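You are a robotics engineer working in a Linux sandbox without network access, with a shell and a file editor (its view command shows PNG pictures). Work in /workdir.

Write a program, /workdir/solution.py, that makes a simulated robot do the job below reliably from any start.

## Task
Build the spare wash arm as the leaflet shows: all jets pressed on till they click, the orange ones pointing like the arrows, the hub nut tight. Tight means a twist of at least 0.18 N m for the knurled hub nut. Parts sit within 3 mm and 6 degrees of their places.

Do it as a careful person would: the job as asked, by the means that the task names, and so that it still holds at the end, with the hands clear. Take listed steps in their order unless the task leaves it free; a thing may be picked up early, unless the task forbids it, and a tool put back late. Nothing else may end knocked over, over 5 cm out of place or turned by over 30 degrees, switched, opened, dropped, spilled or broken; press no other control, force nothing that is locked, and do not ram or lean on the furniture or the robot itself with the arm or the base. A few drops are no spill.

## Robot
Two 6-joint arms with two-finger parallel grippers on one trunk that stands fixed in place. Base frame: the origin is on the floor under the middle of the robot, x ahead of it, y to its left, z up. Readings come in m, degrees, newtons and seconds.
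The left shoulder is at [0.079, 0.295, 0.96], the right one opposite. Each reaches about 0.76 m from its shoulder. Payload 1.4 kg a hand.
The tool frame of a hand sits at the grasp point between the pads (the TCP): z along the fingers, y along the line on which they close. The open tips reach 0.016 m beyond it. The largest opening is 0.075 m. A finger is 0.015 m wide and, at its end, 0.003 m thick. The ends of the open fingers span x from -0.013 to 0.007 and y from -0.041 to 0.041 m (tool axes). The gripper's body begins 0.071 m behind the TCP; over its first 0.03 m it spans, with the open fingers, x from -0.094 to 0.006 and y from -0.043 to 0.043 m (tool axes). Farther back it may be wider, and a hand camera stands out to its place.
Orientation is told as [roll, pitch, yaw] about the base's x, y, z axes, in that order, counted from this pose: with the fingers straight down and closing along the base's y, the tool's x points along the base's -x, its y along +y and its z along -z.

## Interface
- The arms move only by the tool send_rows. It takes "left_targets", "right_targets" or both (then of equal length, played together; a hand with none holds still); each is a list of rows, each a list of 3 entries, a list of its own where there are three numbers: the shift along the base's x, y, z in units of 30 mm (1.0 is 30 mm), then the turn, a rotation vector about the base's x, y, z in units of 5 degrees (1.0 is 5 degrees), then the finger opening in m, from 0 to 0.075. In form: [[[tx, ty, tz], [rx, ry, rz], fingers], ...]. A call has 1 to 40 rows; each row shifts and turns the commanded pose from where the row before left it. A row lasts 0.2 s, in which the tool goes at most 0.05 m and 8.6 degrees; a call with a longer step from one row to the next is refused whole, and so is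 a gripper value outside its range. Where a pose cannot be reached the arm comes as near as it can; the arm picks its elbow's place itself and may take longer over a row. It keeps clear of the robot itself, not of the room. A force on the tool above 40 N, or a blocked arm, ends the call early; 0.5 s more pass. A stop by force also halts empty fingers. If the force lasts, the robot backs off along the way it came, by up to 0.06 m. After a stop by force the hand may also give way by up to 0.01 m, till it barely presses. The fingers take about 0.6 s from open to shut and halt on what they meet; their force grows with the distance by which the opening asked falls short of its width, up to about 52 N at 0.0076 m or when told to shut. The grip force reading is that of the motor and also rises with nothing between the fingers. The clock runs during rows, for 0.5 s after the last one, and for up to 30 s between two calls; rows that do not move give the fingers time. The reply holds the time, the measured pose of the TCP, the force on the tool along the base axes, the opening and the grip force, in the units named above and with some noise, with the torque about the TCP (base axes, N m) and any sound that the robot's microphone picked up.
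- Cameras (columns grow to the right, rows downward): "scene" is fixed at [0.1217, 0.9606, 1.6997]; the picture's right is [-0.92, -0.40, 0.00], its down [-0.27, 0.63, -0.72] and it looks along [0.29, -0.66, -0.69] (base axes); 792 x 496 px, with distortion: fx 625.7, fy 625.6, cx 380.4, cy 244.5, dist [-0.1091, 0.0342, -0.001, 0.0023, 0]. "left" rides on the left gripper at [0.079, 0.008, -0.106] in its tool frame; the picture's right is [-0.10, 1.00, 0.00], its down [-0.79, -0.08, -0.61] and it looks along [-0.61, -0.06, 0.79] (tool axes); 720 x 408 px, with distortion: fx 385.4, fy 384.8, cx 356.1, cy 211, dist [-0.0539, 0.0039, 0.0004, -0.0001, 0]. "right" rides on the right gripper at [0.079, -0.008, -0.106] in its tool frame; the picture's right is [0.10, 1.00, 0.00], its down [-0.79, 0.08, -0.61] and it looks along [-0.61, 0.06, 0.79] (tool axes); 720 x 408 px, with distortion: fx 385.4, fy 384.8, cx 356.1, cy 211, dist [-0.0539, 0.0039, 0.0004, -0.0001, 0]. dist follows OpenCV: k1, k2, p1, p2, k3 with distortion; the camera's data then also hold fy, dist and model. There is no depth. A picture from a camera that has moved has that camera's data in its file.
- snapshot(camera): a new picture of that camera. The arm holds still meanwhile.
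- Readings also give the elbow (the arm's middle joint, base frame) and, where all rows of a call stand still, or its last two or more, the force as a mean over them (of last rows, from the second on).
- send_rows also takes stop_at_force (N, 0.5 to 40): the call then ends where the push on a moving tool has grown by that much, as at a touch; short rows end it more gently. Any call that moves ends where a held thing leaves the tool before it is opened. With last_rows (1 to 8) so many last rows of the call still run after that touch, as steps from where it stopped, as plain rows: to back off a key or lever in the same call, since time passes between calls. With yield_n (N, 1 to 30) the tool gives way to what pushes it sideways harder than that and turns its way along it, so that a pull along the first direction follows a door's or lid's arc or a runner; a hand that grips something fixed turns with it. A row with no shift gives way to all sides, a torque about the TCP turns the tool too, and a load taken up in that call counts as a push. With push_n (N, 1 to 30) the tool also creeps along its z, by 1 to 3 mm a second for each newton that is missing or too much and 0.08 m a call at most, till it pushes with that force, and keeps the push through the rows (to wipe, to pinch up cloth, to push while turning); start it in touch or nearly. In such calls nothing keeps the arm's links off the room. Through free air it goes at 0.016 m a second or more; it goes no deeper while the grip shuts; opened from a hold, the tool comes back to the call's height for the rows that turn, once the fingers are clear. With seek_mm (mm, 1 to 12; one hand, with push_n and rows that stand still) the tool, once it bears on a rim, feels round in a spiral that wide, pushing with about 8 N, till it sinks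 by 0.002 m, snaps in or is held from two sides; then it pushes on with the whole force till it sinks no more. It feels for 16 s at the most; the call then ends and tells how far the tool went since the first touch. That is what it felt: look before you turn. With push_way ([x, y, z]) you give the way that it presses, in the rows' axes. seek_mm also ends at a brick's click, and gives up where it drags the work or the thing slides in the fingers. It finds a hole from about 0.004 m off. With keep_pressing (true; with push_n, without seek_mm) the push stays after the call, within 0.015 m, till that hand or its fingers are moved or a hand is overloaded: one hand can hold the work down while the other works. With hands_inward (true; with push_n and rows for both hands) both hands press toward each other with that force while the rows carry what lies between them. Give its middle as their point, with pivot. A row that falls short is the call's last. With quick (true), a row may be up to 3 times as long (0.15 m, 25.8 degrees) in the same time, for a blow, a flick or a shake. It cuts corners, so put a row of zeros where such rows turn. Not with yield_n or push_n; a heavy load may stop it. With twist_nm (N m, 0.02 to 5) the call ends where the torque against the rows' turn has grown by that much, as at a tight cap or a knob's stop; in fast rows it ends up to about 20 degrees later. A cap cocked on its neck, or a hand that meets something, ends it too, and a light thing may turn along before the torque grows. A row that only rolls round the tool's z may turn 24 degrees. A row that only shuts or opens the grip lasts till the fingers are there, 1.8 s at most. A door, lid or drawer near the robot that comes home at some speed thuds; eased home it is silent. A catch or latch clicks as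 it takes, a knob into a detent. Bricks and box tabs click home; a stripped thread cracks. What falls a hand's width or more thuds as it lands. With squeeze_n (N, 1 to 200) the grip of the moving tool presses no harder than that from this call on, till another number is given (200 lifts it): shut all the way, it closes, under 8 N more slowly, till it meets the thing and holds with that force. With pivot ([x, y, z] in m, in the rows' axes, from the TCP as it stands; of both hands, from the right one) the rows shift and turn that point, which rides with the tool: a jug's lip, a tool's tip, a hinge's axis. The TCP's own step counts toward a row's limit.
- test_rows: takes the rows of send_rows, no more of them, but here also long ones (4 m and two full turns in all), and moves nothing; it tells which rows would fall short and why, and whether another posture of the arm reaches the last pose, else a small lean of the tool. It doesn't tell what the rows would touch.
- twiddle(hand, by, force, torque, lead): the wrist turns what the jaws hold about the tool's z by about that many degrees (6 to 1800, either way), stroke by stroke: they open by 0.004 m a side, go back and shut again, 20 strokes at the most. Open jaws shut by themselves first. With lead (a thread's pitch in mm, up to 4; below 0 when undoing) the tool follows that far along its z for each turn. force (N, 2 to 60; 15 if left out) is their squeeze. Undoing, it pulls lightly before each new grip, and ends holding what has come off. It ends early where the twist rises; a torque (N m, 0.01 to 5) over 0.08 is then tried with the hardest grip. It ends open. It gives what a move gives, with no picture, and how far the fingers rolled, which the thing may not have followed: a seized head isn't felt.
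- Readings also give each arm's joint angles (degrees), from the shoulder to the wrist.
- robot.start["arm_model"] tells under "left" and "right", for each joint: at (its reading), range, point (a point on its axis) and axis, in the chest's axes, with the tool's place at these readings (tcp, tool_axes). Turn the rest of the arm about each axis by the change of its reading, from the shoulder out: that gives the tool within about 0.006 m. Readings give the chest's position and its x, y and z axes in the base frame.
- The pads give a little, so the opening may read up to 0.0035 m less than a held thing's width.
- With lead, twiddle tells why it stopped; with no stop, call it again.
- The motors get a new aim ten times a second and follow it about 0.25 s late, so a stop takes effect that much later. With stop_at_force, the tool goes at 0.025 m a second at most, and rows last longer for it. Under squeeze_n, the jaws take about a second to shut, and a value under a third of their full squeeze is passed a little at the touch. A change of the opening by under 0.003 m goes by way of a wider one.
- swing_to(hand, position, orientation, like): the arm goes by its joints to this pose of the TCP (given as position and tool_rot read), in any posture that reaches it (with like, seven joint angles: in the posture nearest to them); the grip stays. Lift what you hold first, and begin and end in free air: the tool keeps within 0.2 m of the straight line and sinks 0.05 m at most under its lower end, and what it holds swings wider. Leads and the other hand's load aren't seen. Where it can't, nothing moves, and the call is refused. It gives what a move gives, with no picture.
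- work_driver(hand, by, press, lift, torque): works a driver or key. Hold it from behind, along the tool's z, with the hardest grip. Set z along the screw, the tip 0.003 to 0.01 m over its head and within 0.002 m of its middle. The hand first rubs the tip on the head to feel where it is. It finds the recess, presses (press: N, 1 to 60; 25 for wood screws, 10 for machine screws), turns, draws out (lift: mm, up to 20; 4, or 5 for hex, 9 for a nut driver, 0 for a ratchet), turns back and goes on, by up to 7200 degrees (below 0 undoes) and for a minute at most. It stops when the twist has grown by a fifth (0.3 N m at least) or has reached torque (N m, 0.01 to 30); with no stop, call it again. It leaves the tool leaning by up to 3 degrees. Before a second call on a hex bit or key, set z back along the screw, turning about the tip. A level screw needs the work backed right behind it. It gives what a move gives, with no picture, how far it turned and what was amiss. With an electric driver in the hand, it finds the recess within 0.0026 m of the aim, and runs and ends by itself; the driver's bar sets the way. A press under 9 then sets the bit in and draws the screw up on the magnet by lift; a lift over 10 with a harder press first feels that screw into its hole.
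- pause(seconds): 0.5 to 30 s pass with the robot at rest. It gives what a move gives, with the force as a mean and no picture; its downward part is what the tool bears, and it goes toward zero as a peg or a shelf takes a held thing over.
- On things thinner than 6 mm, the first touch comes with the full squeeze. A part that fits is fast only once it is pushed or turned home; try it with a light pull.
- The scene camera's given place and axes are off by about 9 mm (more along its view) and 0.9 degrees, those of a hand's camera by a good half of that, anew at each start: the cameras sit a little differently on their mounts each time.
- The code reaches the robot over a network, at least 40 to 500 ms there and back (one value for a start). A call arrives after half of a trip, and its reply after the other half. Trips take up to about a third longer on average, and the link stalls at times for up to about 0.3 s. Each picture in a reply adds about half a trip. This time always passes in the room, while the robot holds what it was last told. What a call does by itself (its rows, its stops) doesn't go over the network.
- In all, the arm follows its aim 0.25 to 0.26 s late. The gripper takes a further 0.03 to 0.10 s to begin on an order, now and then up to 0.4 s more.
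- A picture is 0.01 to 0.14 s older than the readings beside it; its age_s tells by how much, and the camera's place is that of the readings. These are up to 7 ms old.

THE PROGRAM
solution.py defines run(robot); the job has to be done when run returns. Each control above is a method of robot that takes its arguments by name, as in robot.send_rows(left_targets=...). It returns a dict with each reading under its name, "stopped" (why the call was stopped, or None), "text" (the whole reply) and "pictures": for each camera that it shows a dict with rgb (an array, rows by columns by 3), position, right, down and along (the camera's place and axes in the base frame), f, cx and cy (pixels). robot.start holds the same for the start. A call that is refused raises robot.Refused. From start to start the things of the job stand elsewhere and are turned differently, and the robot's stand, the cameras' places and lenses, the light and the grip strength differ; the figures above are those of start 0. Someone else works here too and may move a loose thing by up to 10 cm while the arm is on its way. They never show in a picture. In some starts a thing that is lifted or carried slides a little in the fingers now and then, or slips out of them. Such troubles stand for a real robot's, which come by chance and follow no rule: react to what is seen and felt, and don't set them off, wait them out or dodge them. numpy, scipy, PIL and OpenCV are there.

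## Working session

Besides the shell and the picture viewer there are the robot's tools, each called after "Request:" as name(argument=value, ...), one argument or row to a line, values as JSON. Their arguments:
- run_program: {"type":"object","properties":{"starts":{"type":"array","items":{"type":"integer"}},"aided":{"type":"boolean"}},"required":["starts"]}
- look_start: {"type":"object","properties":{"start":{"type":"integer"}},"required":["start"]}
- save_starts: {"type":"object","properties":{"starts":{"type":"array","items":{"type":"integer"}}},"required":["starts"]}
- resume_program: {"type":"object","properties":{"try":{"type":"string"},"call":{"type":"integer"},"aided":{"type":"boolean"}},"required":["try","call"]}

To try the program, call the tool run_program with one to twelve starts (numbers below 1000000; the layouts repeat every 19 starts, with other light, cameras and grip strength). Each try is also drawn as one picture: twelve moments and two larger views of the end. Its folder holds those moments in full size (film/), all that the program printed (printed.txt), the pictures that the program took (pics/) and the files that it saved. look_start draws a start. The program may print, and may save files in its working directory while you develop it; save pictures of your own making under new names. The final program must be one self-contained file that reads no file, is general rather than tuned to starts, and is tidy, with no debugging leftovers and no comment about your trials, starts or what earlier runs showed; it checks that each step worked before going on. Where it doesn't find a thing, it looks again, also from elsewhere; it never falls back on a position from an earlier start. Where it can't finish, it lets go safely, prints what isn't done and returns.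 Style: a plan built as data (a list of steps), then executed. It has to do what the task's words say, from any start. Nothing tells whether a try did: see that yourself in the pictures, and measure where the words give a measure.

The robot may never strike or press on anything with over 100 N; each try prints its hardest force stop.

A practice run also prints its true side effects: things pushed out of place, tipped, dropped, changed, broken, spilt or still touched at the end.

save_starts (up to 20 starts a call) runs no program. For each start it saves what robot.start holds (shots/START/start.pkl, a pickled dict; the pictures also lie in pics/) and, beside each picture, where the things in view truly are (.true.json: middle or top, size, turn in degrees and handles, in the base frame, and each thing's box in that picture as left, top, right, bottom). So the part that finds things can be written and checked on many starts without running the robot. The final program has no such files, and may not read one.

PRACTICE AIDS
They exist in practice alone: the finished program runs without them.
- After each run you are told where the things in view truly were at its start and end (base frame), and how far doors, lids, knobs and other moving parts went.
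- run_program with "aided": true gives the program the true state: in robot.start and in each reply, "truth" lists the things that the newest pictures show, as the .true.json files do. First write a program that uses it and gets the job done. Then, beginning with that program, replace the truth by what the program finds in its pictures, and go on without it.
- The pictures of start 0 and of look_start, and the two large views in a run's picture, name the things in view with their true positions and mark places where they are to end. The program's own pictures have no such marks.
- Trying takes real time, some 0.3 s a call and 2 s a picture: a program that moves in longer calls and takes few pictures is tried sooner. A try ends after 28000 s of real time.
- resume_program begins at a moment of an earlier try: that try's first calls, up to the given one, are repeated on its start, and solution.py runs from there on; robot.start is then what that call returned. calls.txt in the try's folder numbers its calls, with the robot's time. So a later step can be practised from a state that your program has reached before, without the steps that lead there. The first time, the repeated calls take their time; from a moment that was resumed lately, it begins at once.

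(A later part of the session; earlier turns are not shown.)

```bash
cd /workdir/dev; wc -l p[0-9]*_*.py; cat p9_skills.py
```

```text
    88 p1_base.py
   270 p2_edges.py
   171 p3_shapes.py
    42 p3_shapes0.py
    79 p4_arm.py
    94 p5_belief.py
   172 p6_hand.py
   137 p6a_parts.py
   211 p7_bench.py
   127 p8_ways.py
   211 p8a_choices.py
   539 p9_skills.py
    55 p9a_main.py
  2196 total


# ---------------------------------------------------------------- going places and looking round

# Points to look at, in the board's axes for the right hand: a first round, and one for what that has missed.
FIRST_ROUND = [(0.14, -0.13), (0.1, 0.01), (0.3, 0.01), (0.34, -0.13)]
SECOND_ROUND = [(0.0, -0.1), (0.0, 0.07), (0.2, 0.1), (0.43, 0.03), (0.43, -0.12), (0.22, -0.08)]
OVERVIEWS = [((0.38, 0.14, 1.0), -0.25, 0.1), ((0.48, 0.08, 1.0), -0.3, 0.35), ((0.34, 0.2, 1.02), 0.0, 0.0)]


def go(bench, hand, goal):
    if "board" in bench.found:
        hand.follow(route(hand, room_on(bench), goal))
    else:
        hand.follow(swing(hand, hand.tool, goal))


def park(bench, hand):
    if not hand.parked:
        go(bench, hand, pose((0.27, hand.sign * 0.36, 0.98), tool_axes(0, 0)))
        hand.parked = True


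def travel(bench, hand, goal):
    """Takes a hand to a pose, with the other one out of its way."""
    for other in bench.hands:
        if other is not hand:
            park(bench, other)
    go(bench, hand, goal)


def overview_pose(hand, position, yaw, tilt):
    return pose(np.multiply(position, (1, hand.sign, 1)), tool_axes(hand.sign * yaw, tilt))


def find_work(bench, hand):
    """Looks from above till the board and the wash arm are made out."""
    for view in OVERVIEWS:
        travel(bench, hand, overview_pose(hand, *view))
        picture = bench.look(hand)
        if {"board", "wash"} <= picture.made_out:
            return bench.take_stock(picture)
        if "board" in picture.made_out:
            bench.found.discard("wash")
    raise Trouble("the board and the wash arm were not made out")


def look_at(bench, hand, point, on_deck=False):
    travel(bench, hand, view_pose(hand, point, 0.33, bench.board[2, 3] + 0.12))
    picture = bench.look(hand)
    bench.take_stock(picture, on_deck)
    return picture


def survey(bench, hand):
    """Measures a hand's camera and joints, and notes the parts on its side."""
    fits = []
    for view in OVERVIEWS:
        travel(bench, hand, overview_pose(hand, *view))
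        fits.append(hand.find_fingers())
        if fits[-1].support > 0.8:
            break
    hand.mount = inv(max(fits, key=lambda fit: fit.support).place)
    find_work(bench, hand)
    for along, across in FIRST_ROUND:
        look_at(bench, hand, apply(bench.board, (-hand.sign * along, across, 0)))


def look_for(bench, kind):
    """Looks round, nearest first, till all parts of a kind are noted."""
    for on_deck, views in enumerate((FIRST_ROUND, SECOND_ROUND + FIRST_ROUND)):
        for hand in sorted(bench.hands, key=lambda hand: hand.parked):
            points = [apply(bench.board, (-hand.sign * along, across, 0)) for along, across in views]
            for point in sorted(points, key=lambda point, start=hand.tool[:3, 3]: np.linalg.norm(point - start)):
                if len(bench.parts(kind)) >= max(bench.wanted(kind) - bench.missing[kind], 1):
                    return
                look_at(bench, hand, point, on_deck)
    bench.missing[kind] = bench.wanted(kind) - len(bench.parts(kind))
    if not bench.parts(kind):
        raise Trouble(f"no {kind.name} was found")


# ---------------------------------------------------------------- picking up and setting down

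def aim_again(bench, hand, part, goal):
    """A closer look at the part that is to be picked up; gives it, and the grasp moved along with it."""
    picture = bench.look(hand)
    seen = make_out(picture, part.kind, middle_of(part.kind, part.place), bench.height_at, part)
    bench.forget(part)
    if seen:
        bench.note(seen)
        step = gap(part.place, seen.place)
        if np.linalg.norm(step[:3]) < 0.012 and np.linalg.norm(step[3:6 if part.kind is DRIVE_JET else 5]) < 0.3 and seen.stance == part.stance:
            turn = wrap(heading_of(seen.place) - heading_of(part.place)) if part.kind is DRIVE_JET or part.stance == "lying" else 0
            return seen, flat_pose(*middle_of(part.kind, seen.place), turn) @ shifted(goal, -middle_of(part.kind, part.place))
    bench.take_stock(picture)
    raise Trouble(f"the {part.kind.name} does not lie as noted")


def settle(hand, goal, tolerance, free=True):
    """Brings the fingertips to their goal; tells how far off they are at last."""
    for tries in range(5):
        error = np.linalg.norm((apply(hand.tool, UP * TIP) - apply(goal, UP * TIP)) @ goal[:3, :3] * (1, 0.6, 1))
        if error < tolerance or tries == 4:
            return error
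        hand.trim(goal, UP * TIP, (1, 1, 1, 0.02, 0.02, 0.02), free)


def back_off(hand, height):
    hand.line(raised(hand, hand.tool, hand.tool[2, 3] + height))


def pick(bench, move, part):
    hand, kind, goal = move.hand, part.kind, move.tool
    hand.opening = move.opening
    travel(bench, hand, backed_off(goal))
    part, goal = aim_again(bench, hand, part, goal)
    hand.line(shifted(goal, UP * 0.025))
    part, goal = aim_again(bench, hand, part, goal)
    hand.line(goal, 0.008)
    if settle(hand, goal, 0.0015) > 0.004:
        raise Trouble(f"the fingers did not get down to the {kind.name}")
    if kind.height < 0.01 and hand.tool[2, 3] > goal[2, 3] - 0.0005:
        hand.lean_on(0.003)
    held = inv(hand.tool) @ part.place
    hand.grip(0.0)
    if not 2 * kind.radius - 0.005 < hand.width < move.opening - 0.009:
        hand.grip(move.opening)
        raise Trouble(f"the fingers missed the {kind.name}")
    held = shifted(held, -middle_of(kind, held) * (0, 1, 0))
    hand.load = Load(kind, held, held)
    for each in bench.hands:
        each.snaps = 0
    bench.forget(part)
    back_off(hand, 0.03)


def let_go(hand):
    hand.relax()
    hand.load = None
    hand.grip(min(hand.width + 0.014, WIDEST))


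def set_down(bench, hand, axes, spot):
    kind, spot = hand.load.kind, apply(inv(bench.board), spot)

    def goal():
        tool = rest_pose(kind, hand.load.place, axes, apply(bench.board, spot))
        return shifted(tool, UP * max(-room_on(bench).clearance(tool[None], hand_points(hand.width))[0][0], 0))

    travel(bench, hand, shifted(goal(), UP * 0.025))
    bench.look(hand)
    hand.line(goal(), 0.008)
    if hand.tool[2, 3] > goal()[2, 3] + 0.001:
        hand.lean_on(0.004)
    middle = middle_of(kind, hand.tool @ hand.load.place)
    let_go(hand)
    start = hand.tool
    hand.follow(between(start, shifted(start, UP * 0.025), (0.3, 0.6, 1)) + between(shifted(start, UP * 0.025), backed_off(start), (0.3, 0.6, 1)))
    picture = bench.look(hand)
    seen = make_out(picture, kind, middle, bench.height_at)
    if seen:
        bench.note(seen)
    else:
        bench.take_stock(picture)


def tell_ends(bench, part):
    """Looks at an end of a round jet that lies on its side, since from above both ends look alike."""
    middle, axis = middle_of(part.kind, part.place), part.place[:3, 2]
    hand = bench.nearest_hand(middle)
    travel(bench, hand, view_pose(hand, middle, 0.28, bench.board[2, 3] + 0.09, (axis - UP, -axis - UP)))
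    picture = bench.look(hand)
    seen = make_out(picture, part.kind, middle_of(part.kind, part.place), bench.height_at, part)
    bench.forget(part)
    if not seen:
        bench.take_stock(picture)
        raise Trouble(f"the {part.kind.name} does not lie as noted")
    bench.note(seen)
    return seen


def relay(bench, part, seat, reserved=()):
    if part.kind is ROUND_JET and part.stance == "lying":
        part = tell_ends(bench, part)
    move = relay_move(bench, part, seat, reserved)
    pick(bench, move, part)
    set_down(bench, move.hand, move.end_axes, move.spot)


def recover(bench):
    """After a trouble: frees the hands, with no part left in them."""
    for hand in bench.hands:
        if not hand.parked and "board" in bench.found:
            hand.relax()
            if hand.opening == 0 and (not hand.load or hand.snaps):
                let_go(hand)
            room = room_on(bench)
            if np.minimum(*room.clearance(hand.tool[None], hand_points(hand.width, hand.load)))[0] < 0.02:
                back_off(hand, 0.055)
    for hand in sorted(bench.hands, key=lambda hand: hand.parked):
        if "board" in bench.found and "wash" not in bench.found:
            find_work(bench, hand)
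        if hand.load:
            set_down(bench, hand, *nearest_rest(bench, hand))


# ---------------------------------------------------------------- drawing the wash arm near

HUB = Kind("hub", HUB_RADIUS, 0.016, 0.0, 0.0, "grey")


def take_hold(bench, kind, place, stations=()):
    """Closes a hand round something on the wash arm, in a way that also works at the stations; gives that hand."""
    moves = []
    for hand in bench.hands:
        tables = [grasp_table(hand, room_on(bench, wash=wash), kind, wash @ place) for wash in (bench.wash, *stations)]
        cost = sum(table.cost for table in tables) + nozzle_cost(kind)
        best = best_of(cost)
        moves.append((cost[best], hand, inv(bench.wash) @ tables[0].tools[best], tables[0].openings[best]))
    cost, hand, grasp, opening = min(moves, key=lambda move: move[0])
    if cost > NEVER:
        raise Trouble(f"the {kind.name} cannot be reached")
    hand.opening = opening
    travel(bench, hand, backed_off(bench.wash @ grasp))
    bench.watch(hand)
    hand.line(shifted(bench.wash @ grasp, UP * 0.025))
    bench.watch(hand)
    hand.line(bench.wash @ grasp, 0.008)
    settle(hand, bench.wash @ grasp, 0.0015)
    held = inv(hand.tool) @ bench.wash @ place
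    hand.grip(0.0)
    bench.belief.loosen("wash", 0.001, 0.5)
    if abs(hand.width - 2 * kind.radius) > 0.005:
        raise Trouble(f"the fingers missed the {kind.name}")
    return hand, shifted(held, -middle_of(kind, held) * (0, 1, 0))


def slide_wash(bench, station):
    """Takes the wash arm by its hub, or by the nut on it, and slides it to a station."""
    stack = [seat[2, 3] + kind.height for kind, seat in bench.mounted if kind.bore]
    kind, handle = (HUB, pose(UP * max([0.034] + stack))) if bench.wanted(NUT) else bench.mounted[-1]
    hand, held = take_hold(bench, kind, handle, [station])
    try:
        hand.line(station @ handle @ inv(held), 0.006, free=False)
    finally:
        now = hand.tool @ held @ inv(handle)
        bench.belief.put("wash", now[0, 3], now[1, 3], yaw_of(now))
        bench.belief.loosen("wash", 0.003, 2)
    let_go(hand)
    back_off(hand, 0.045)
    bench.watch(hand)


def draw_near(bench, points, tilt, spare):
    """Slides the wash arm till these points of it are in reach with the fingers leaned by tilt, or spare more."""
    station = None
    for _ in range(14):
        if within_reach(bench, bench.wash[None], points, tilt + spare, 0)[0] and abs(np.sin(yaw_of(inv(bench.board) @ bench.wash))) < 0.4:
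            return
        for kind in filter(bench.wanted, STOCK):
            look_for(bench, kind)
        station = best_station(bench, points, tilt) if station is None else station
        in_the_way = blockers(bench, station)
        if in_the_way:
            part = min(in_the_way, key=lambda part: part.place[0, 3])
            along = 0 if part.kind.bore else 0.12 * np.sign(apply(inv(station), part.place[:3, 3])[0])
            lane = [post for wash in between(bench.wash, station, np.linspace(0, 1, 6)) for post in wash_posts(wash, [])]
            relay(bench, part, station @ seat_for(bench, part.kind, along, DECK), lane)
        else:
            slide_wash(bench, station)
            station = None
    raise Trouble("the wash arm could not be brought within reach")


def reach_pegs(bench, spare_degrees=5):
    free = [along for along in INNER_PEGS + OUTER_PEGS if all(seat[0, 3] != along for _, seat in bench.mounted)]
    draw_near(bench, [(along, 0, 0.05) for along in free], np.radians(25), np.radians(spare_degrees))


def reach_hub(bench, spare_degrees=0):
    draw_near(bench, [(0, 0, 0.065)], 0.0, np.radians(spare_degrees))


def keep_in_reach(bench, kind):
    """Draws the wash arm near again if it has come to lie too far off for a kind of part."""
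    if kind.bore:
        reach_hub(bench, spare_degrees=25)
    else:
        reach_pegs(bench, spare_degrees=10)


# ---------------------------------------------------------------- fitting the parts

# Where to aim beside the seat, in the tool's axes, each time that a part has met the rim.
FEELERS = np.array([(0, 0, 0), (0, 0, 0), (1.5, 0, 0), (-1.5, 0, 0), (0, 1.5, 0), (0, -1.5, 0)]) / 1000
CENTRING = (1, 1, 0.3, 0.02, 0.02, 0.005)
ENTERED = 0.005


def seat_for(bench, kind, along, height):
    return flat_pose(along, 0, height, arrow_heading(along, bench.sense) if kind is DRIVE_JET else 0)


def rim_over(kind, seat):
    """How high the top of the peg or the hub stands over a seat."""
    return (HUB_TOP if kind.bore else PEG_TOP) - seat[2, 3]


class Fitting:
    """A held part on its way down a peg or the hub."""

    def __init__(self, bench, hand, seat, yaw):
        self.bench, self.hand, self.seat, self.yaw, self.kind = bench, hand, seat, yaw, hand.load.kind
        self.rim, self.aside = rim_over(self.kind, seat), np.zeros(3)

    def target(self, height=0.0):
        return shifted(self.bench.wash @ self.seat, self.aside + UP * height)

    def goal(self, height):
        target, back = self.target(height), inv(self.hand.load.place)
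        spin = 0 if self.kind is DRIVE_JET else self.yaw - tool_yaw(target @ back)
        return target @ flat_pose(0, 0, 0, spin) @ back

    def offset(self):
        """The step from the seat to the held part."""
        return gap(self.target(), self.hand.tool @ self.hand.load.place)

    def entered(self):
        return self.offset()[2] < self.rim - ENTERED or self.bench.clicked

    def look(self):
        if "load" not in self.bench.watch(self.hand).made_out:
            raise Trouble(f"the {self.kind.name} was not made out in the fingers")

    def step_to(self, height, free=True):
        weights = CENTRING[:5] + (0.03,) if self.kind is DRIVE_JET else CENTRING
        self.hand.trim(self.goal(height), self.hand.load.place[:3, 3], weights, free)

    def line_up(self, free):
        self.hand.line(self.goal(self.rim + 0.014), 0.008, free)
        self.look()
        for height in (0.009, 0.005):
            self.step_to(self.rim + height)
        self.look()
        for _ in range(5):
            offset = self.offset()
            if np.hypot(*offset[:2]) < 0.001 and (self.kind is not DRIVE_JET or abs(offset[5]) < np.radians(1.5)):
                break
            self.step_to(self.rim + 0.004)

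    def enter(self):
        """Gets the part over the rim of its peg or the hub."""
        travel(self.bench, self.hand, self.goal(self.rim + 0.03))
        self.look()
        tips = apply(inv(self.hand.load.place), FINGER_PAD[:2])[:, 2].min()
        if tips < (-0.003 if self.kind.bore else 0.0) or max(shortfall(self.hand, self.goal(h)) for h in (0, self.rim + 0.014)) > 0.05:
            raise Trouble(f"the {self.kind.name} sits badly in the fingers")
        for number, feeler in enumerate(FEELERS):
            self.aside = self.hand.tool[:3, :3] @ feeler * (1, 1, 0)
            self.line_up(free=number == 0)
            self.step_to(self.rim - ENTERED, free=False)
            for _ in range(3):
                if not self.entered():
                    self.hand.lean_on(0.004)
            self.bench.belief.loosen("wash", 0.001, 0.5)
            if self.entered():
                return
        raise Trouble(f"the {self.kind.name} did not go on")

    def press(self, done, most):
        """Presses in small steps till done, with no more than so many newtons."""
        for _ in range(14):
            if done() or self.hand.push > most:
                break
            self.hand.lean_on(0.005)
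        return done()

    def click_home(self):
        self.press(lambda: self.bench.clicked and self.hand.push > 8, 25)
        if not self.bench.clicked and self.offset()[2] > 0.002:
            raise Trouble(f"the {self.kind.name} did not click")

    def slide_home(self):
        if self.kind is not NUT:
            self.hand.line(self.goal(0), 0.006, free=False)
        low = self.rim - ENTERED if self.kind is NUT else 0.002
        if not self.press(lambda: self.offset()[2] < low and self.hand.push > 4, 14):
            raise Trouble(f"the {self.kind.name} stuck on the hub")


def fetch(bench, kind, seat):
    """Gets a part into a hand so that it can go on its seat."""
    for _ in range(5):
        look_for(bench, kind)
        part = min(bench.parts(kind), key=lambda part: apply(inv(bench.wash), part.place[:3, 3])[0])
        move = direct_move(bench, part, bench.wash @ seat)
        if move.cost < NEVER:
            pick(bench, move, part)
            return Fitting(bench, move.hand, seat, tool_yaw(move.end_axes))
        relay(bench, part, bench.wash @ seat)
    raise Trouble(f"the {kind.name} could not be brought within reach")


def part_on(bench, kind, seat):
    """Looks at a peg or the hub from aslant; gives the place of the part that is on it, or None."""
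    point = apply(bench.wash, seat[:3, 3])
    hand = bench.nearest_hand(point)
    travel(bench, hand, view_pose(hand, point, 0.25, bench.board[2, 3] + 0.11, circle(0.7, 24)[0] - UP))
    picture = bench.watch(hand)
    for share, looseness in ((0, 1), (0.4, 1), (0.8, 1), (1, 3)):
        higher = shifted(seat, UP * share * rim_over(kind, seat))
        step = bench.inspect(picture, kind, higher, looseness)
        if step is not None:
            return higher @ nudge(step)
    return None


def is_down(kind, seat, place):
    """Whether a part has gone as far down its peg or the hub as it should by pressing."""
    allowed = rim_over(kind, seat) - ENTERED + 0.002 if kind is NUT else 0.003 if kind.bore else 0.0015
    return place is not None and place[2, 3] - seat[2, 3] < allowed


def put_on(bench, kind, seat, left):
    """Takes a part, loose or left on its peg or the hub, and presses it down; gives its place as then seen, or None."""
    if left is None:
        keep_in_reach(bench, kind)
        fitting = fetch(bench, kind, seat)
    else:
        hand, held = take_hold(bench, kind, left)
        hand.load = Load(kind, held, held)
        fitting = Fitting(bench, hand, seat, tool_yaw(hand.tool))
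    if left is None or not fitting.entered():
        fitting.enter()
    if kind.bore:
        fitting.slide_home()
    else:
        fitting.click_home()
    felt = shifted(seat, UP * fitting.offset()[2] * (kind is NUT))
    let_go(fitting.hand)
    bench.belief.loosen("wash", 0.0015, 0.7)
    bench.mounted.append((kind, felt))
    try:
        back_off(fitting.hand, 0.055 if kind.bore else 0.04)
        step = bench.inspect(bench.watch(fitting.hand), kind, felt)
    finally:
        bench.mounted.pop()
    return None if step is None else felt @ nudge(step)


def fit_part(bench, kind, along, height):
    """Puts a part on its seat and makes sure that it is there."""
    seat = seat_for(bench, kind, along, height)
    place = part_on(bench, kind, seat) if bench.retrying else None
    if not (is_down(kind, seat, place) if kind.bore else bench.clicked):
        place = put_on(bench, kind, seat, place)
        if not is_down(kind, seat, place) and (kind.bore or not bench.clicked):
            raise Trouble(f"the {kind.name} does not sit on its place")
    bench.mounted.append((kind, shifted(seat, UP * (place[2, 3] - height)) if kind is NUT else seat))
    for hand in bench.hands:
        hand.snaps = 0


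# ---------------------------------------------------------------- tightening the nut

FIRM = 0.42  # N m as read: well above what the task asks, even with the wrist's own friction taken off
STROKE = 170


def measure_nut(bench, hand):
    """Looks at the nut between the open fingers and notes its height on the hub."""
    kind, seat = bench.mounted[-1]
    step = bench.inspect(bench.watch(hand), kind, seat)
    if step is None:
        raise Trouble("the nut is not seen on the hub")
    bench.mounted[-1] = kind, shifted(seat, UP * step[2])
    return seat[2, 3] + step[2]


def wind_up(hand, room_left):
    """Turns on in small steps till the twist is firm; gives the twist reached."""
    twists = [0.0, 0.0]
    for _ in range(min(int(room_left / 1.5), 20)):
        hand.roll(1.5, 2)
        twists.append(hand.twist)
        if min(twists[-2:]) > FIRM or twists[-1] > 1.5 * FIRM:
            break
    return min(twists[-2:])


def stroke(hand, nearly_down):
    """Turns the held nut on by a stroke, or back where it binds too early; gives the twist reached."""
    hand.lean_on(0.028)
    first = hand.joints[5]
    if hand.roll(STROKE, 5, twist_nm=0.15):
        return 0.0
    turned = abs(np.degrees(hand.joints[5] - first))
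    if not nearly_down:
        hand.roll(-turned - 20, 5, twist_nm=0.5)
        return 0.0
    hand.lean_on(0.028)
    return wind_up(hand, STROKE + 20 - turned)


def tighten(bench, height):
    """Screws the nut down stroke by stroke, pressing on it so that the wash arm stays put."""
    reach_hub(bench)
    hand = bench.nearest_hand(bench.wash[:3, 3])

    def goal():
        towards = bench.wash[:3, 3] - hand.linkage.foot
        return pose(apply(bench.wash, (0, 0, height + 0.005 + TIP)), tool_axes(np.arctan2(towards[1], towards[0]) + np.radians(STROKE / 2), 0))

    hand.opening = 2 * NUT.radius + 0.014
    travel(bench, hand, raised(hand, goal(), goal()[2, 3] + 0.03))
    for _ in range(14):
        nearly_down = measure_nut(bench, hand) < height + 0.005
        hand.line(goal(), 0.008)
        settle(hand, goal(), 0.0012)
        hand.grip(0.0)
        if abs(hand.width - 2 * NUT.radius) > 0.004:
            raise Trouble("the fingers missed the nut")
        twist = stroke(hand, nearly_down)
        let_go(hand)
        bench.belief.loosen("wash", 0.002, 2)
        if twist > FIRM:
            back_off(hand, 0.04)
            if measure_nut(bench, hand) > height + 0.003:
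                raise Trouble("the nut jams before it is down")
            print(f"The hub nut holds {twist:.2f} N m.")
            return
        hand.line(goal())
    raise Trouble("the nut does not get tight")


def clear_hands(bench):
    for hand in bench.hands:
        park(bench, hand)
```

```bash
cd /workdir/dev; cat p8a_choices.py p9a_main.py; cat harness.py
```

```text
# ---------------------------------------------------------------- choosing grasps, resting spots and the wash arm's station

NEVER = 1000.0
STANDOFF = 0.07

# Tool poses, finger openings and costs, for each of YAWS (counted from the part's heading) and each of TILTS.
Grasps = namedtuple("Grasps", "tools openings cost")
# A grasp that was chosen, and the tool's axes and the spot at which the part is to be let go.
Move = namedtuple("Move", "cost hand tool opening end_axes spot", defaults=(None,))


def heading_of(place):
    """The way that a part's top points if it leans, else the way of its own x."""
    return np.arctan2(place[1, 2], place[0, 2]) if abs(place[2, 2]) < 0.99 else yaw_of(place)


def tool_yaw(axes):
    return np.arctan2(-axes[0, 1], axes[1, 1])


def grasp_poses(kind, middles, axes, upright=True):
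    """The tool poses with these axes that hold a part low between the fingertips."""
    sine = -axes[..., 2, 0]
    across = 0.006 * sine - 0.001
    corner = np.maximum((FINGER_PAD[0, 0] - across) * sine, (FINGER_PAD[1, 0] - across) * sine)
    rise = (0.0008 if kind.bore else 0.004) + corner - (kind.height / 2 if upright else kind.radius)
    return poses(axes, middles + rise[..., None] * UP - across[..., None] * axes[..., 0] - TIP * axes[..., 2])


def backed_off(tools):
    return poses(tools[..., :3, :3], tools[..., :3, 3] - STANDOFF * tools[..., :3, 2])


def reach_cost(hand, tools):
    joints = hand.joints_for(tools)
    cramped = np.maximum(1 - hand.linkage.room(joints) / 0.25, 0)
    return NEVER * (shortfall(hand, tools) > 0) + 3 * cramped ** 2 + 4 * tools[..., 2, 0] ** 2 + 0.3 * joints[..., 5] ** 2


def grasp_table(hand, room, kind, place, hover=0.025):
    """All ways to hold a part at a place."""
    tools = grasp_poses(kind, middle_of(kind, place), turns(UP, heading_of(place)) @ AXES, abs(place[2, 2]) > 0.7)
    hull = apply(place, part_hull(kind)) - tools[..., None, :3, 3]
    openings = np.minimum(2 * np.abs(hull @ tools[..., :3, 1:2]).max(axis=(-1, -2)) + 0.014, WIDEST)
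    skew = np.abs(tools[..., :3, 1] @ place[:3, 2])
    cost = reach_cost(hand, tools) + 8 * skew + NEVER * (skew > 0.4)
    for other in (backed_off(tools), poses(tools[..., :3, :3], tools[..., :3, 3] + UP * hover)):
        cost += NEVER * (shortfall(hand, other) > 0.02)
    some = cost < NEVER
    if some.any():
        floor, rest = room.clearance(tools[some], hand_points(openings[some]))
        floor = np.minimum(floor, room.clearance(tools[some], hand_points(2 * kind.radius))[0])
        lift = np.maximum(0.0005 - floor, 0)
        tools[some, 2, 3] += lift
        cost[some] += 4 * np.maximum(1 - rest / 0.012, 0) ** 2 + NEVER * (rest < 0.002)
        cost[some] += 10 * lift / kind.height + NEVER * (lift > 0.55 * kind.height)
    return Grasps(tools, openings, cost)


def best_of(costs):
    return np.unravel_index(np.argmin(costs), costs.shape)


def nozzle_cost(kind):
    """A drive jet goes on only with its nozzle standing out between the fingers."""
    return NEVER * (np.abs(np.sin(YAWS)) > 0.1)[:, None] * (kind is DRIVE_JET)


def seat_table(hand, room, kind, seat):
    """For each way of holding a part, the cost of bringing it to a seat, and the tool's axes there."""
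    tools, _, cost = grasp_table(hand, room, kind, seat, hover=0.07 if kind.bore else 0.04)
    axes = tools[..., :3, :3]
    if kind is DRIVE_JET:
        return cost + nozzle_cost(kind), axes
    each = cost.argmin(axis=0), np.arange(len(TILTS))
    return np.broadcast_to(cost[each], cost.shape), np.broadcast_to(axes[each], axes.shape)


def direct_move(bench, part, seat):
    """The best way to take a part straight to its seat."""
    room, moves = room_on(bench, but=part), []
    for hand in bench.hands:
        tools, openings, cost = grasp_table(hand, room, part.kind, part.place)
        seat_cost, axes = seat_table(hand, room, part.kind, seat)
        cost = cost + seat_cost + NEVER * (part.stance != "flat") + 0.5 * hand.parked
        best = best_of(cost)
        moves.append(Move(cost[best], hand, tools[best], openings[best], axes[best]))
    return min(moves, key=lambda move: move.cost)


def free_spots(room, kind, reserved=()):
    """Level spots on the board or the table with room for a part, and what speaks against each."""
    radius = 0.02 if kind is DRIVE_JET else kind.radius
    across = np.arange(radius + 0.012 - BOARD_HALF[1], 0.12, 0.02)
    local = np.stack(np.meshgrid(np.arange(-0.42, 0.43, 0.02), across, 0), axis=-1).reshape(-1, 3)
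    spots = apply(room.board, local)
    spots[:, 2] = ground(room.board, spots)
    level = ground(room.board, spots, radius + 0.025) == ground(room.board, spots, -radius - 0.01)
    posts = np.vstack([room.posts, np.reshape(reserved, (-1, 4))])
    space = (np.linalg.norm(spots[:, None, :2] - posts[:, :2], axis=-1) - posts[:, 2]).min(axis=1) - radius
    cost = 4 * np.maximum(1 - space / 0.04, 0) ** 2 + 30 * np.maximum(-0.12 - local[:, 1], 0) + 0.5 * (np.abs(local[:, 0]) > BOARD_HALF[0])
    return spots[level & (space > 0.015)], cost[level & (space > 0.015)]


def spot_table(hand, kind, spots):
    """The cost of holding a part at each spot, for each of YAWS and TILTS."""
    cost = np.full((len(spots),) + AXES.shape[:2], NEVER)
    near = np.linalg.norm((spots - hand.linkage.foot)[:, :2], axis=1) < 0.6
    tools = grasp_poses(kind, spots[near, None, None] + UP * kind.height / 2, AXES)
    cost[near] = reach_cost(hand, tools) + NEVER * (shortfall(hand, backed_off(tools)) > 0.02) + NEVER * (TILTS > 0.62)
    return cost


def onward_costs(spot_tables, held_costs):
    """For each spot and each heading of a part there, the least cost of what is next done with it."""
    return np.min([(np.roll(table, -turn, axis=1) + costs[turn]).min(axis=2)
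                   for table, costs in zip(spot_tables, held_costs) for turn in range(len(YAWS))], axis=0)


def rest_pose(kind, held, axes, spot):
    """The tool pose with these axes that brings a held part down on a spot."""
    place = pose(matrix=axes) @ held
    return pose(spot + UP * half_height(kind, place) - middle_of(kind, place), axes)


def is_clear(hand, room, tool, opening):
    floor, rest = room.clearance(tool[None], hand_points(opening))
    return floor[0] > -0.003 and rest[0] > 0.006 and shortfall(hand, tool) < 0.02


def relay_move(bench, part, seat, reserved=()):
    """The best way to set a part down elsewhere: upright if it can be, and so that it goes on to its seat from there."""
    kind, room = part.kind, room_on(bench, but=part)
    spots, spot_cost = free_spots(room, kind, reserved)
    tables = [spot_table(hand, kind, spots) for hand in bench.hands]
    detour = 25 + 30 * np.linalg.norm(spots - seat[:3, 3], axis=1)[:, None]
    when_upright = np.minimum(onward_costs(tables, [seat_table(hand, Room(room.board, []), kind, seat)[0] for hand in bench.hands]), detour)
    rightable = ((np.cos(YAWS) < -0.999)[:, None] & (TILTS > 0.5)) | ((np.cos(YAWS) > 0.999)[:, None] & (TILTS < -0.5))
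    when_lying = 45 + np.minimum(onward_costs(tables, [NEVER * ~rightable] * 2), detour)
    yaws, options = np.arange(len(YAWS)), []
    for hand, table in zip(bench.hands, tables):
        grasps = grasp_table(hand, room, kind, part.place)
        pinch = 4.0 * (np.abs(grasps.tools[..., :3, 1] @ part.place[:3, 0]) > 0.25) * (kind is DRIVE_JET)
        leans = np.arccos(np.clip((part.place[:3, 2] @ grasps.tools[..., :3, :3]) @ AXES[0, :, 2].T, -1, 1))
        for ending, onward in ((6 * leans + NEVER * (leans > 0.62), when_upright), (NEVER * (np.abs(leans - np.pi / 2) > 0.5), when_lying)):
            holding = (grasps.cost + pinch)[..., None] + ending
            for yaw in np.flatnonzero(holding.min(axis=(1, 2)) < NEVER):
                cost = table + holding[yaw].min(axis=0) + (onward[:, yaws - yaw] + spot_cost[:, None])[..., None]
                cost += (3 * np.linalg.norm(spots - part.place[:3, 3], axis=1) + 0.5 * hand.parked)[:, None, None]
                flat = cost.reshape(len(spots), -1)
                for spot in np.argsort(flat.min(axis=1))[:12]:
                    end = best_of(cost[spot])
                    start = yaw, holding[yaw, :, end[1]].argmin()
                    options.append(Move(cost[spot][end], hand, grasps.tools[start], grasps.openings[start], AXES[end], spots[spot]))
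    for move in sorted(options, key=lambda move: move.cost):
        if move.cost < NEVER and is_clear(move.hand, room, rest_pose(kind, inv(move.tool) @ part.place, move.end_axes, move.spot), move.opening):
            return move
    raise Trouble(f"the {kind.name} cannot be reached")


def nearest_rest(bench, hand):
    """The tool's axes and the spot for setting a held part down close by."""
    kind, held, _ = hand.load
    room = room_on(bench)
    spots, spot_cost = free_spots(room, kind)
    leans = np.arccos(np.clip(AXES[0, :, 2] @ held[:3, 2], -1, 1))
    cost = spot_table(hand, kind, spots) + 10 * leans + np.abs(wrap(YAWS - tool_yaw(hand.tool)))[:, None]
    cost += (spot_cost + 10 * np.linalg.norm(spots - hand.tool[:3, 3], axis=1))[:, None, None]
    options = [(AXES[best_of(cost[spot])], spots[spot]) for spot in np.argsort(cost.min(axis=(1, 2)))]
    return next((option for option in options if is_clear(hand, room, rest_pose(kind, held, *option), hand.width + 0.014)), options[0])


def span(hand, tilt, height):
    """How far from its shoulder a hand works at a height, with the fingers leaned by tilt."""
    distances = np.arange(0.4, 0.75, 0.002)
    tools = poses(tool_axes(0, tilt), hand.linkage.foot * (1, 1, 0) + np.outer(distances, (1, 0, 0)) + UP * height)
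    return distances[shortfall(hand, tools) == 0].max(initial=0.4)


def within_reach(bench, washes, points, tilt, margin):
    """For each place of the wash arm, whether all these points of it are in some hand's reach."""
    places = np.asarray(points) @ np.swapaxes(washes[:, :3, :3], 1, 2) + washes[:, None, :3, 3]
    near = [np.linalg.norm((places - hand.linkage.foot)[..., :2], axis=-1) < span(hand, tilt, places[0, 0, 2]) - margin for hand in bench.hands]
    return np.any(near, axis=0).all(axis=1)


def blockers(bench, station):
    """The loose parts in the wash arm's way to a station."""
    way, found = between(bench.wash, station, np.linspace(0, 1, 8)), []
    for part in bench.parts():
        posts = np.array(part_posts(part.kind, part.place))
        along, across = np.abs([apply(inv(wash), posts[:, :3])[:, :2] for wash in way]).T
        space = (np.maximum(across - blade_width(np.minimum(along, 0.2)), along - 0.2) - posts[:, 2:3]).min(axis=0)
        if space.min() < min(0.014, space[0] - 0.002):
            found.append(part)
    return found


def best_station(bench, points, tilt):
    """A place for the wash arm, along the board, with these points in reach and little in the way."""
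    yaw = yaw_of(bench.wash) - wrap(2 * (yaw_of(bench.wash) - yaw_of(bench.board))) / 2
    local = np.stack(np.meshgrid(np.arange(-0.17, 0.171, 0.01), np.arange(-0.145, 0.1, 0.005), 0), axis=-1).reshape(-1, 3)
    stations = poses(rot((0, 0, yaw)), apply(bench.board, local))
    stations = stations[within_reach(bench, stations, points, tilt, 0.008)]
    if not len(stations):
        raise Trouble("no place on the board is near enough")
    cost = 10 * np.linalg.norm(stations[:, :3, 3] - bench.wash[:3, 3], axis=1)
    cost += 15 * np.maximum(np.abs(apply(inv(bench.board), stations[:, :3, 3])[:, 0]) - 0.075, 0)
    return stations[np.argmin(cost + [len(blockers(bench, station)) for station in stations])]


# ---------------------------------------------------------------- the plan

Step = namedtuple("Step", "name action arguments", defaults=((),))
TRIES = 8


def make_plan(bench):
    """The leaflet's steps in their order, with what has to come before them."""
    plan = [Step(f"look round with the {hand.side} hand", survey, (hand,)) for hand in bench.hands]
    plan.append(Step("bring the pegs within reach", reach_pegs))
    for kind, pegs in ((ROUND_JET, INNER_PEGS), (DRIVE_JET, OUTER_PEGS)):
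        plan += [Step(f"press on {kind.name} {number}", fit_part, (kind, along, DECK)) for number, along in enumerate(pegs, 1)]
    plan.append(Step("bring the hub within reach", reach_hub))
    height = DECK
    for kind in (SLIP_RING, COLLAR, SEAL, NUT):
        plan.append(Step(f"put on the {kind.name}", fit_part, (kind, 0.0, height)))
        height += kind.height
    plan.append(Step("tighten the hub nut", tighten, (height - NUT.height,)))
    plan.append(Step("take the hands away", clear_hands))
    return plan


def attempt(robot, action, *arguments):
    """Tells whether an action went through."""
    try:
        action(*arguments)
    except (Trouble, robot.Refused) as trouble:
        print(f"  {trouble}")
        return False
    return True


def carry_out(robot, bench, step):
    for number in range(TRIES):
        bench.retrying = number > 0
        if attempt(robot, step.action, bench, *step.arguments):
            return True
        for _ in range(3):
            if attempt(robot, recover, bench):
                break
    return False


def run(robot):
    bench = Bench(robot)
    plan = make_plan(bench)
    for number, step in enumerate(plan):
        print(step.name)
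        if not carry_out(robot, bench, step):
            attempt(robot, clear_hands, bench)
            print("Not done: " + "; ".join(step.name for step in plan[number:]))
            return
    print("The wash arm is built.")
exec(open('/workdir/dev/load.py').read())
import traceback
_run=run;LOG=open('log.txt','w');G={}
def log(*a,**k): print(*a,file=LOG,flush=True,**k)
class Spy:
    def __init__(s,robot): s.robot=robot;s.start=robot.start;s.Refused=robot.Refused;s.T=[];s.n=0;s.pics=0;s.t=0
    def __getattr__(s,name):
        f=getattr(s.robot,name)
        def g(**k):
            r=f(**k);s.n+=1;s.t=r.get('time_s',s.t)
            if name=='snapshot': s.T=r.get('truth') or [];s.pics+=1
            ex=[l for l in r['text'].split('\n') if l and not l.startswith(('left_','right_','chest','time_s','truth')) and 'joints allow' not in l]
            if ex and name!='snapshot': log('      >',s.n,' | '.join(ex)[:300])
            return r
        return g
MM=np.r_[[1e3]*3,[57.3]*3]
def overlay(tag):
    b,h,p=G['bench'],G.get('hand'),G.get('pic')
    if p is None: return
    c=p.clear.copy();p.clear[:]=1;im=draw(p,b.model('wash'),inv(p.camera)@b.wash,2);draw(p,board_edges,inv(p.camera)@b.board,2,im)
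    for q in b.parts(): draw(p,partial(part_edges,q.kind),inv(p.camera)@q.place,2,im,(255,255,0))
    if G.get('load'): draw(p,partial(part_edges,G['load'].kind),inv(h.mount)@G['load'].place,2,im,(0,255,0))
    p.clear=c;cv2.imwrite(f'o{G["spy"].n:04d}_{tag}.jpg',im)
def wrapf(owner,name,before=None,after=None):
    f=owner[name] if isinstance(owner,dict) else getattr(owner,name)
    def g(*a,**k):
        before and before(*a,**k);r=f(*a,**k);after and after(r,*a,**k);return r
    owner.__setitem__(name,g) if isinstance(owner,dict) else setattr(owner,name,g)
_g=globals()
def pp(part): return f'{part.kind.name} {part.stance} {part.score:.2f} {part.place[:3,3]*1e3} h{np.degrees(heading_of(part.place)):.0f}'
def ax(a): return f'y{np.degrees(tool_yaw(a)):.0f} t{np.degrees(np.arcsin(-a[2,0])):.0f}'
def tr(kind,near=None):
    T=G['spy'].T;W=[t for t in T if 'wash arm' in t['name']];out=[]
    for t in T:
        if W and kind.name.split()[-1] in t['name'] and kind.name.split()[0] in t['name']:
            c=apply(inv(flat_pose(*W[0]['centre'][:2],0.748,np.radians(W[0]['yaw']))),t['centre'])
            if abs(c[1])<0.02 and abs(c[0])<0.2: out.append(f"[{c[0]*1e3:.1f} {c[1]*1e3:.1f} {c[2]*1e3:.0f}] y{t['yaw']-W[0]['yaw']:.0f} T{t['tilt']}")
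    return out
ST=open('states.pkl','wb')
def keep(**k): pickle.dump(k,ST);ST.flush()
def after_look(r,b,h):
    G.update(pic=r,hand=h,load=h.load);s=G['spy'];keep(what='look',n=s.n,k=s.pics,side=h.side,state=G['before'],truth=s.T,caller=[f.name for f in traceback.extract_stack() if f.name not in('g','<lambda>','after_look')][-3:])
    f=G.get('fitting')
    if f and h.load and f.hand is h and np.linalg.norm(f.offset()[:2])<0.02: log('      look',s.n,f.offset()*MM,'true',[t for t in tr(f.kind) if abs(float(t[1:].split()[0])-f.seat[0,3]*1e3)<15])
wrapf(Bench,'look',lambda b,h:G.update(before=dump(b)),after_look)
wrapf(Fitting,'__init__',after=lambda r,f,*a:G.update(fitting=f))
def after_send(r,h,*a,**k):
    f=G.get('fitting')
    if f and h.load and f.hand is h and np.linalg.norm(f.offset()[:2])<0.02: log('        ',G['spy'].n,[x.name for x in traceback.extract_stack() if x.name in('trim','line','lean_on','relax','go')],f.offset()*MM,'F',np.array(h.reply[h.side+'_ft_force']))
wrapf(Hand,'send',after=after_send)
wrapf(Bench,'fit',after=lambda r,b,h,p,n:r.support<0.75 and r.count>25 and log('      fit',G['spy'].n,n,round(r.support,2),r.count,round(r.strain,1)))
wrapf(Bench,'inspect',after=lambda r,b,p,k,s,*a:log('    inspect',G['spy'].n,k.name,None if r is None else r*MM,round(s[2,3]*1e3,1),tr(k)))
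wrapf(_g,'pick',lambda b,m,p:log('  pick',G['spy'].n,m.hand.side,pp(p),f'cost {m.cost:.1f}',ax(m.tool),'->',ax(m.end_axes),m.spot is not None and m.spot*1e3),lambda r,b,m,p:log('    width',m.hand.width))
wrapf(_g,'settle',after=lambda r,*a,**k:r>0.0016 and log('    settle',round(r*1e3,1)))
wrapf(_g,'slide_wash',lambda b,s:log('  slide',G['spy'].n,b.wash[:3,3]*1e3,'->',s[:3,3]*1e3),lambda r,b,s:log('    now',gap(s,b.wash)*MM))
wrapf(_g,'look_at',lambda b,h,p,*a:log('    look_at',h.side,p*1e3))
wrapf(_g,'tell_ends',after=lambda r,b,p:log('    ends',G['spy'].n,pp(p),'->',pp(r)))
wrapf(Fitting,'line_up',after=lambda r,f,**k:log('    lined',G['spy'].n,f.offset()*MM,'inhand',gap(f.hand.load.grasped,f.hand.load.place)*MM))
wrapf(Fitting,'press',after=lambda r,f,*a:log('    pressed',r,(f.hand.tool@f.hand.load.place-f.bench.wash@f.seat)[:3,3]*1e3,ax(f.hand.tool),round(f.offset()[5]*57.3,1),'F',f.hand.push))
wrapf(_g,'wind_up',after=lambda r,*a:log('    wind',r))
_attempt=attempt
def attempt(robot,action,*a):
    try: action(*a)
    except (Trouble,robot.Refused) as e:
        log('  TROUBLE',G['spy'].n,e);print(G['spy'].n,e);overlay('trouble');return False
    return True
wrapf(_g,'carry_out',lambda r,b,s:(G.update(bench=b,fitting=None),keep(what='step',n=G['spy'].n,name=s.name,state=dump(b)),log(f'{s.name} [{G["spy"].n} calls {G["spy"].t:.0f}s cpu {time.process_time():.0f}]')),lambda r,ro,b,s:'look' in s.name and log(*[pp(p) for p in b.parts()],sep='\n'))
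def run(robot):
    G['spy']=spy=Spy(robot);t0=time.time();first=None;opt=eval(open('/workdir/dev/options.py').read())
    if robot.start['time_s']>1:
        R=records(glob.glob(f"/workdir/runs/{opt['resume'][0]}_*")[0]);r=[r for r in R if r['what']=='step' and r['n']==opt['resume'][1]][-1]
        spy.start=R[0]['start'];spy.n=r['n'];first=r['name']
    keep(what='start',start=spy.start,resumed=bool(first));bench=Bench(spy);plan=make_plan(bench)
    if first: restore(bench,r['state']);plan=plan[[s.name for s in plan].index(first):]
    for step in plan[:opt.get('steps',99)]:
        if not carry_out(spy,bench,step): print('NOT DONE',step.name);break
    print('end',spy.n,'calls',spy.pics,'pics',round(time.time()-t0),'s real',round(time.process_time()),'cpu; votes',round(bench.arrow_votes))
```

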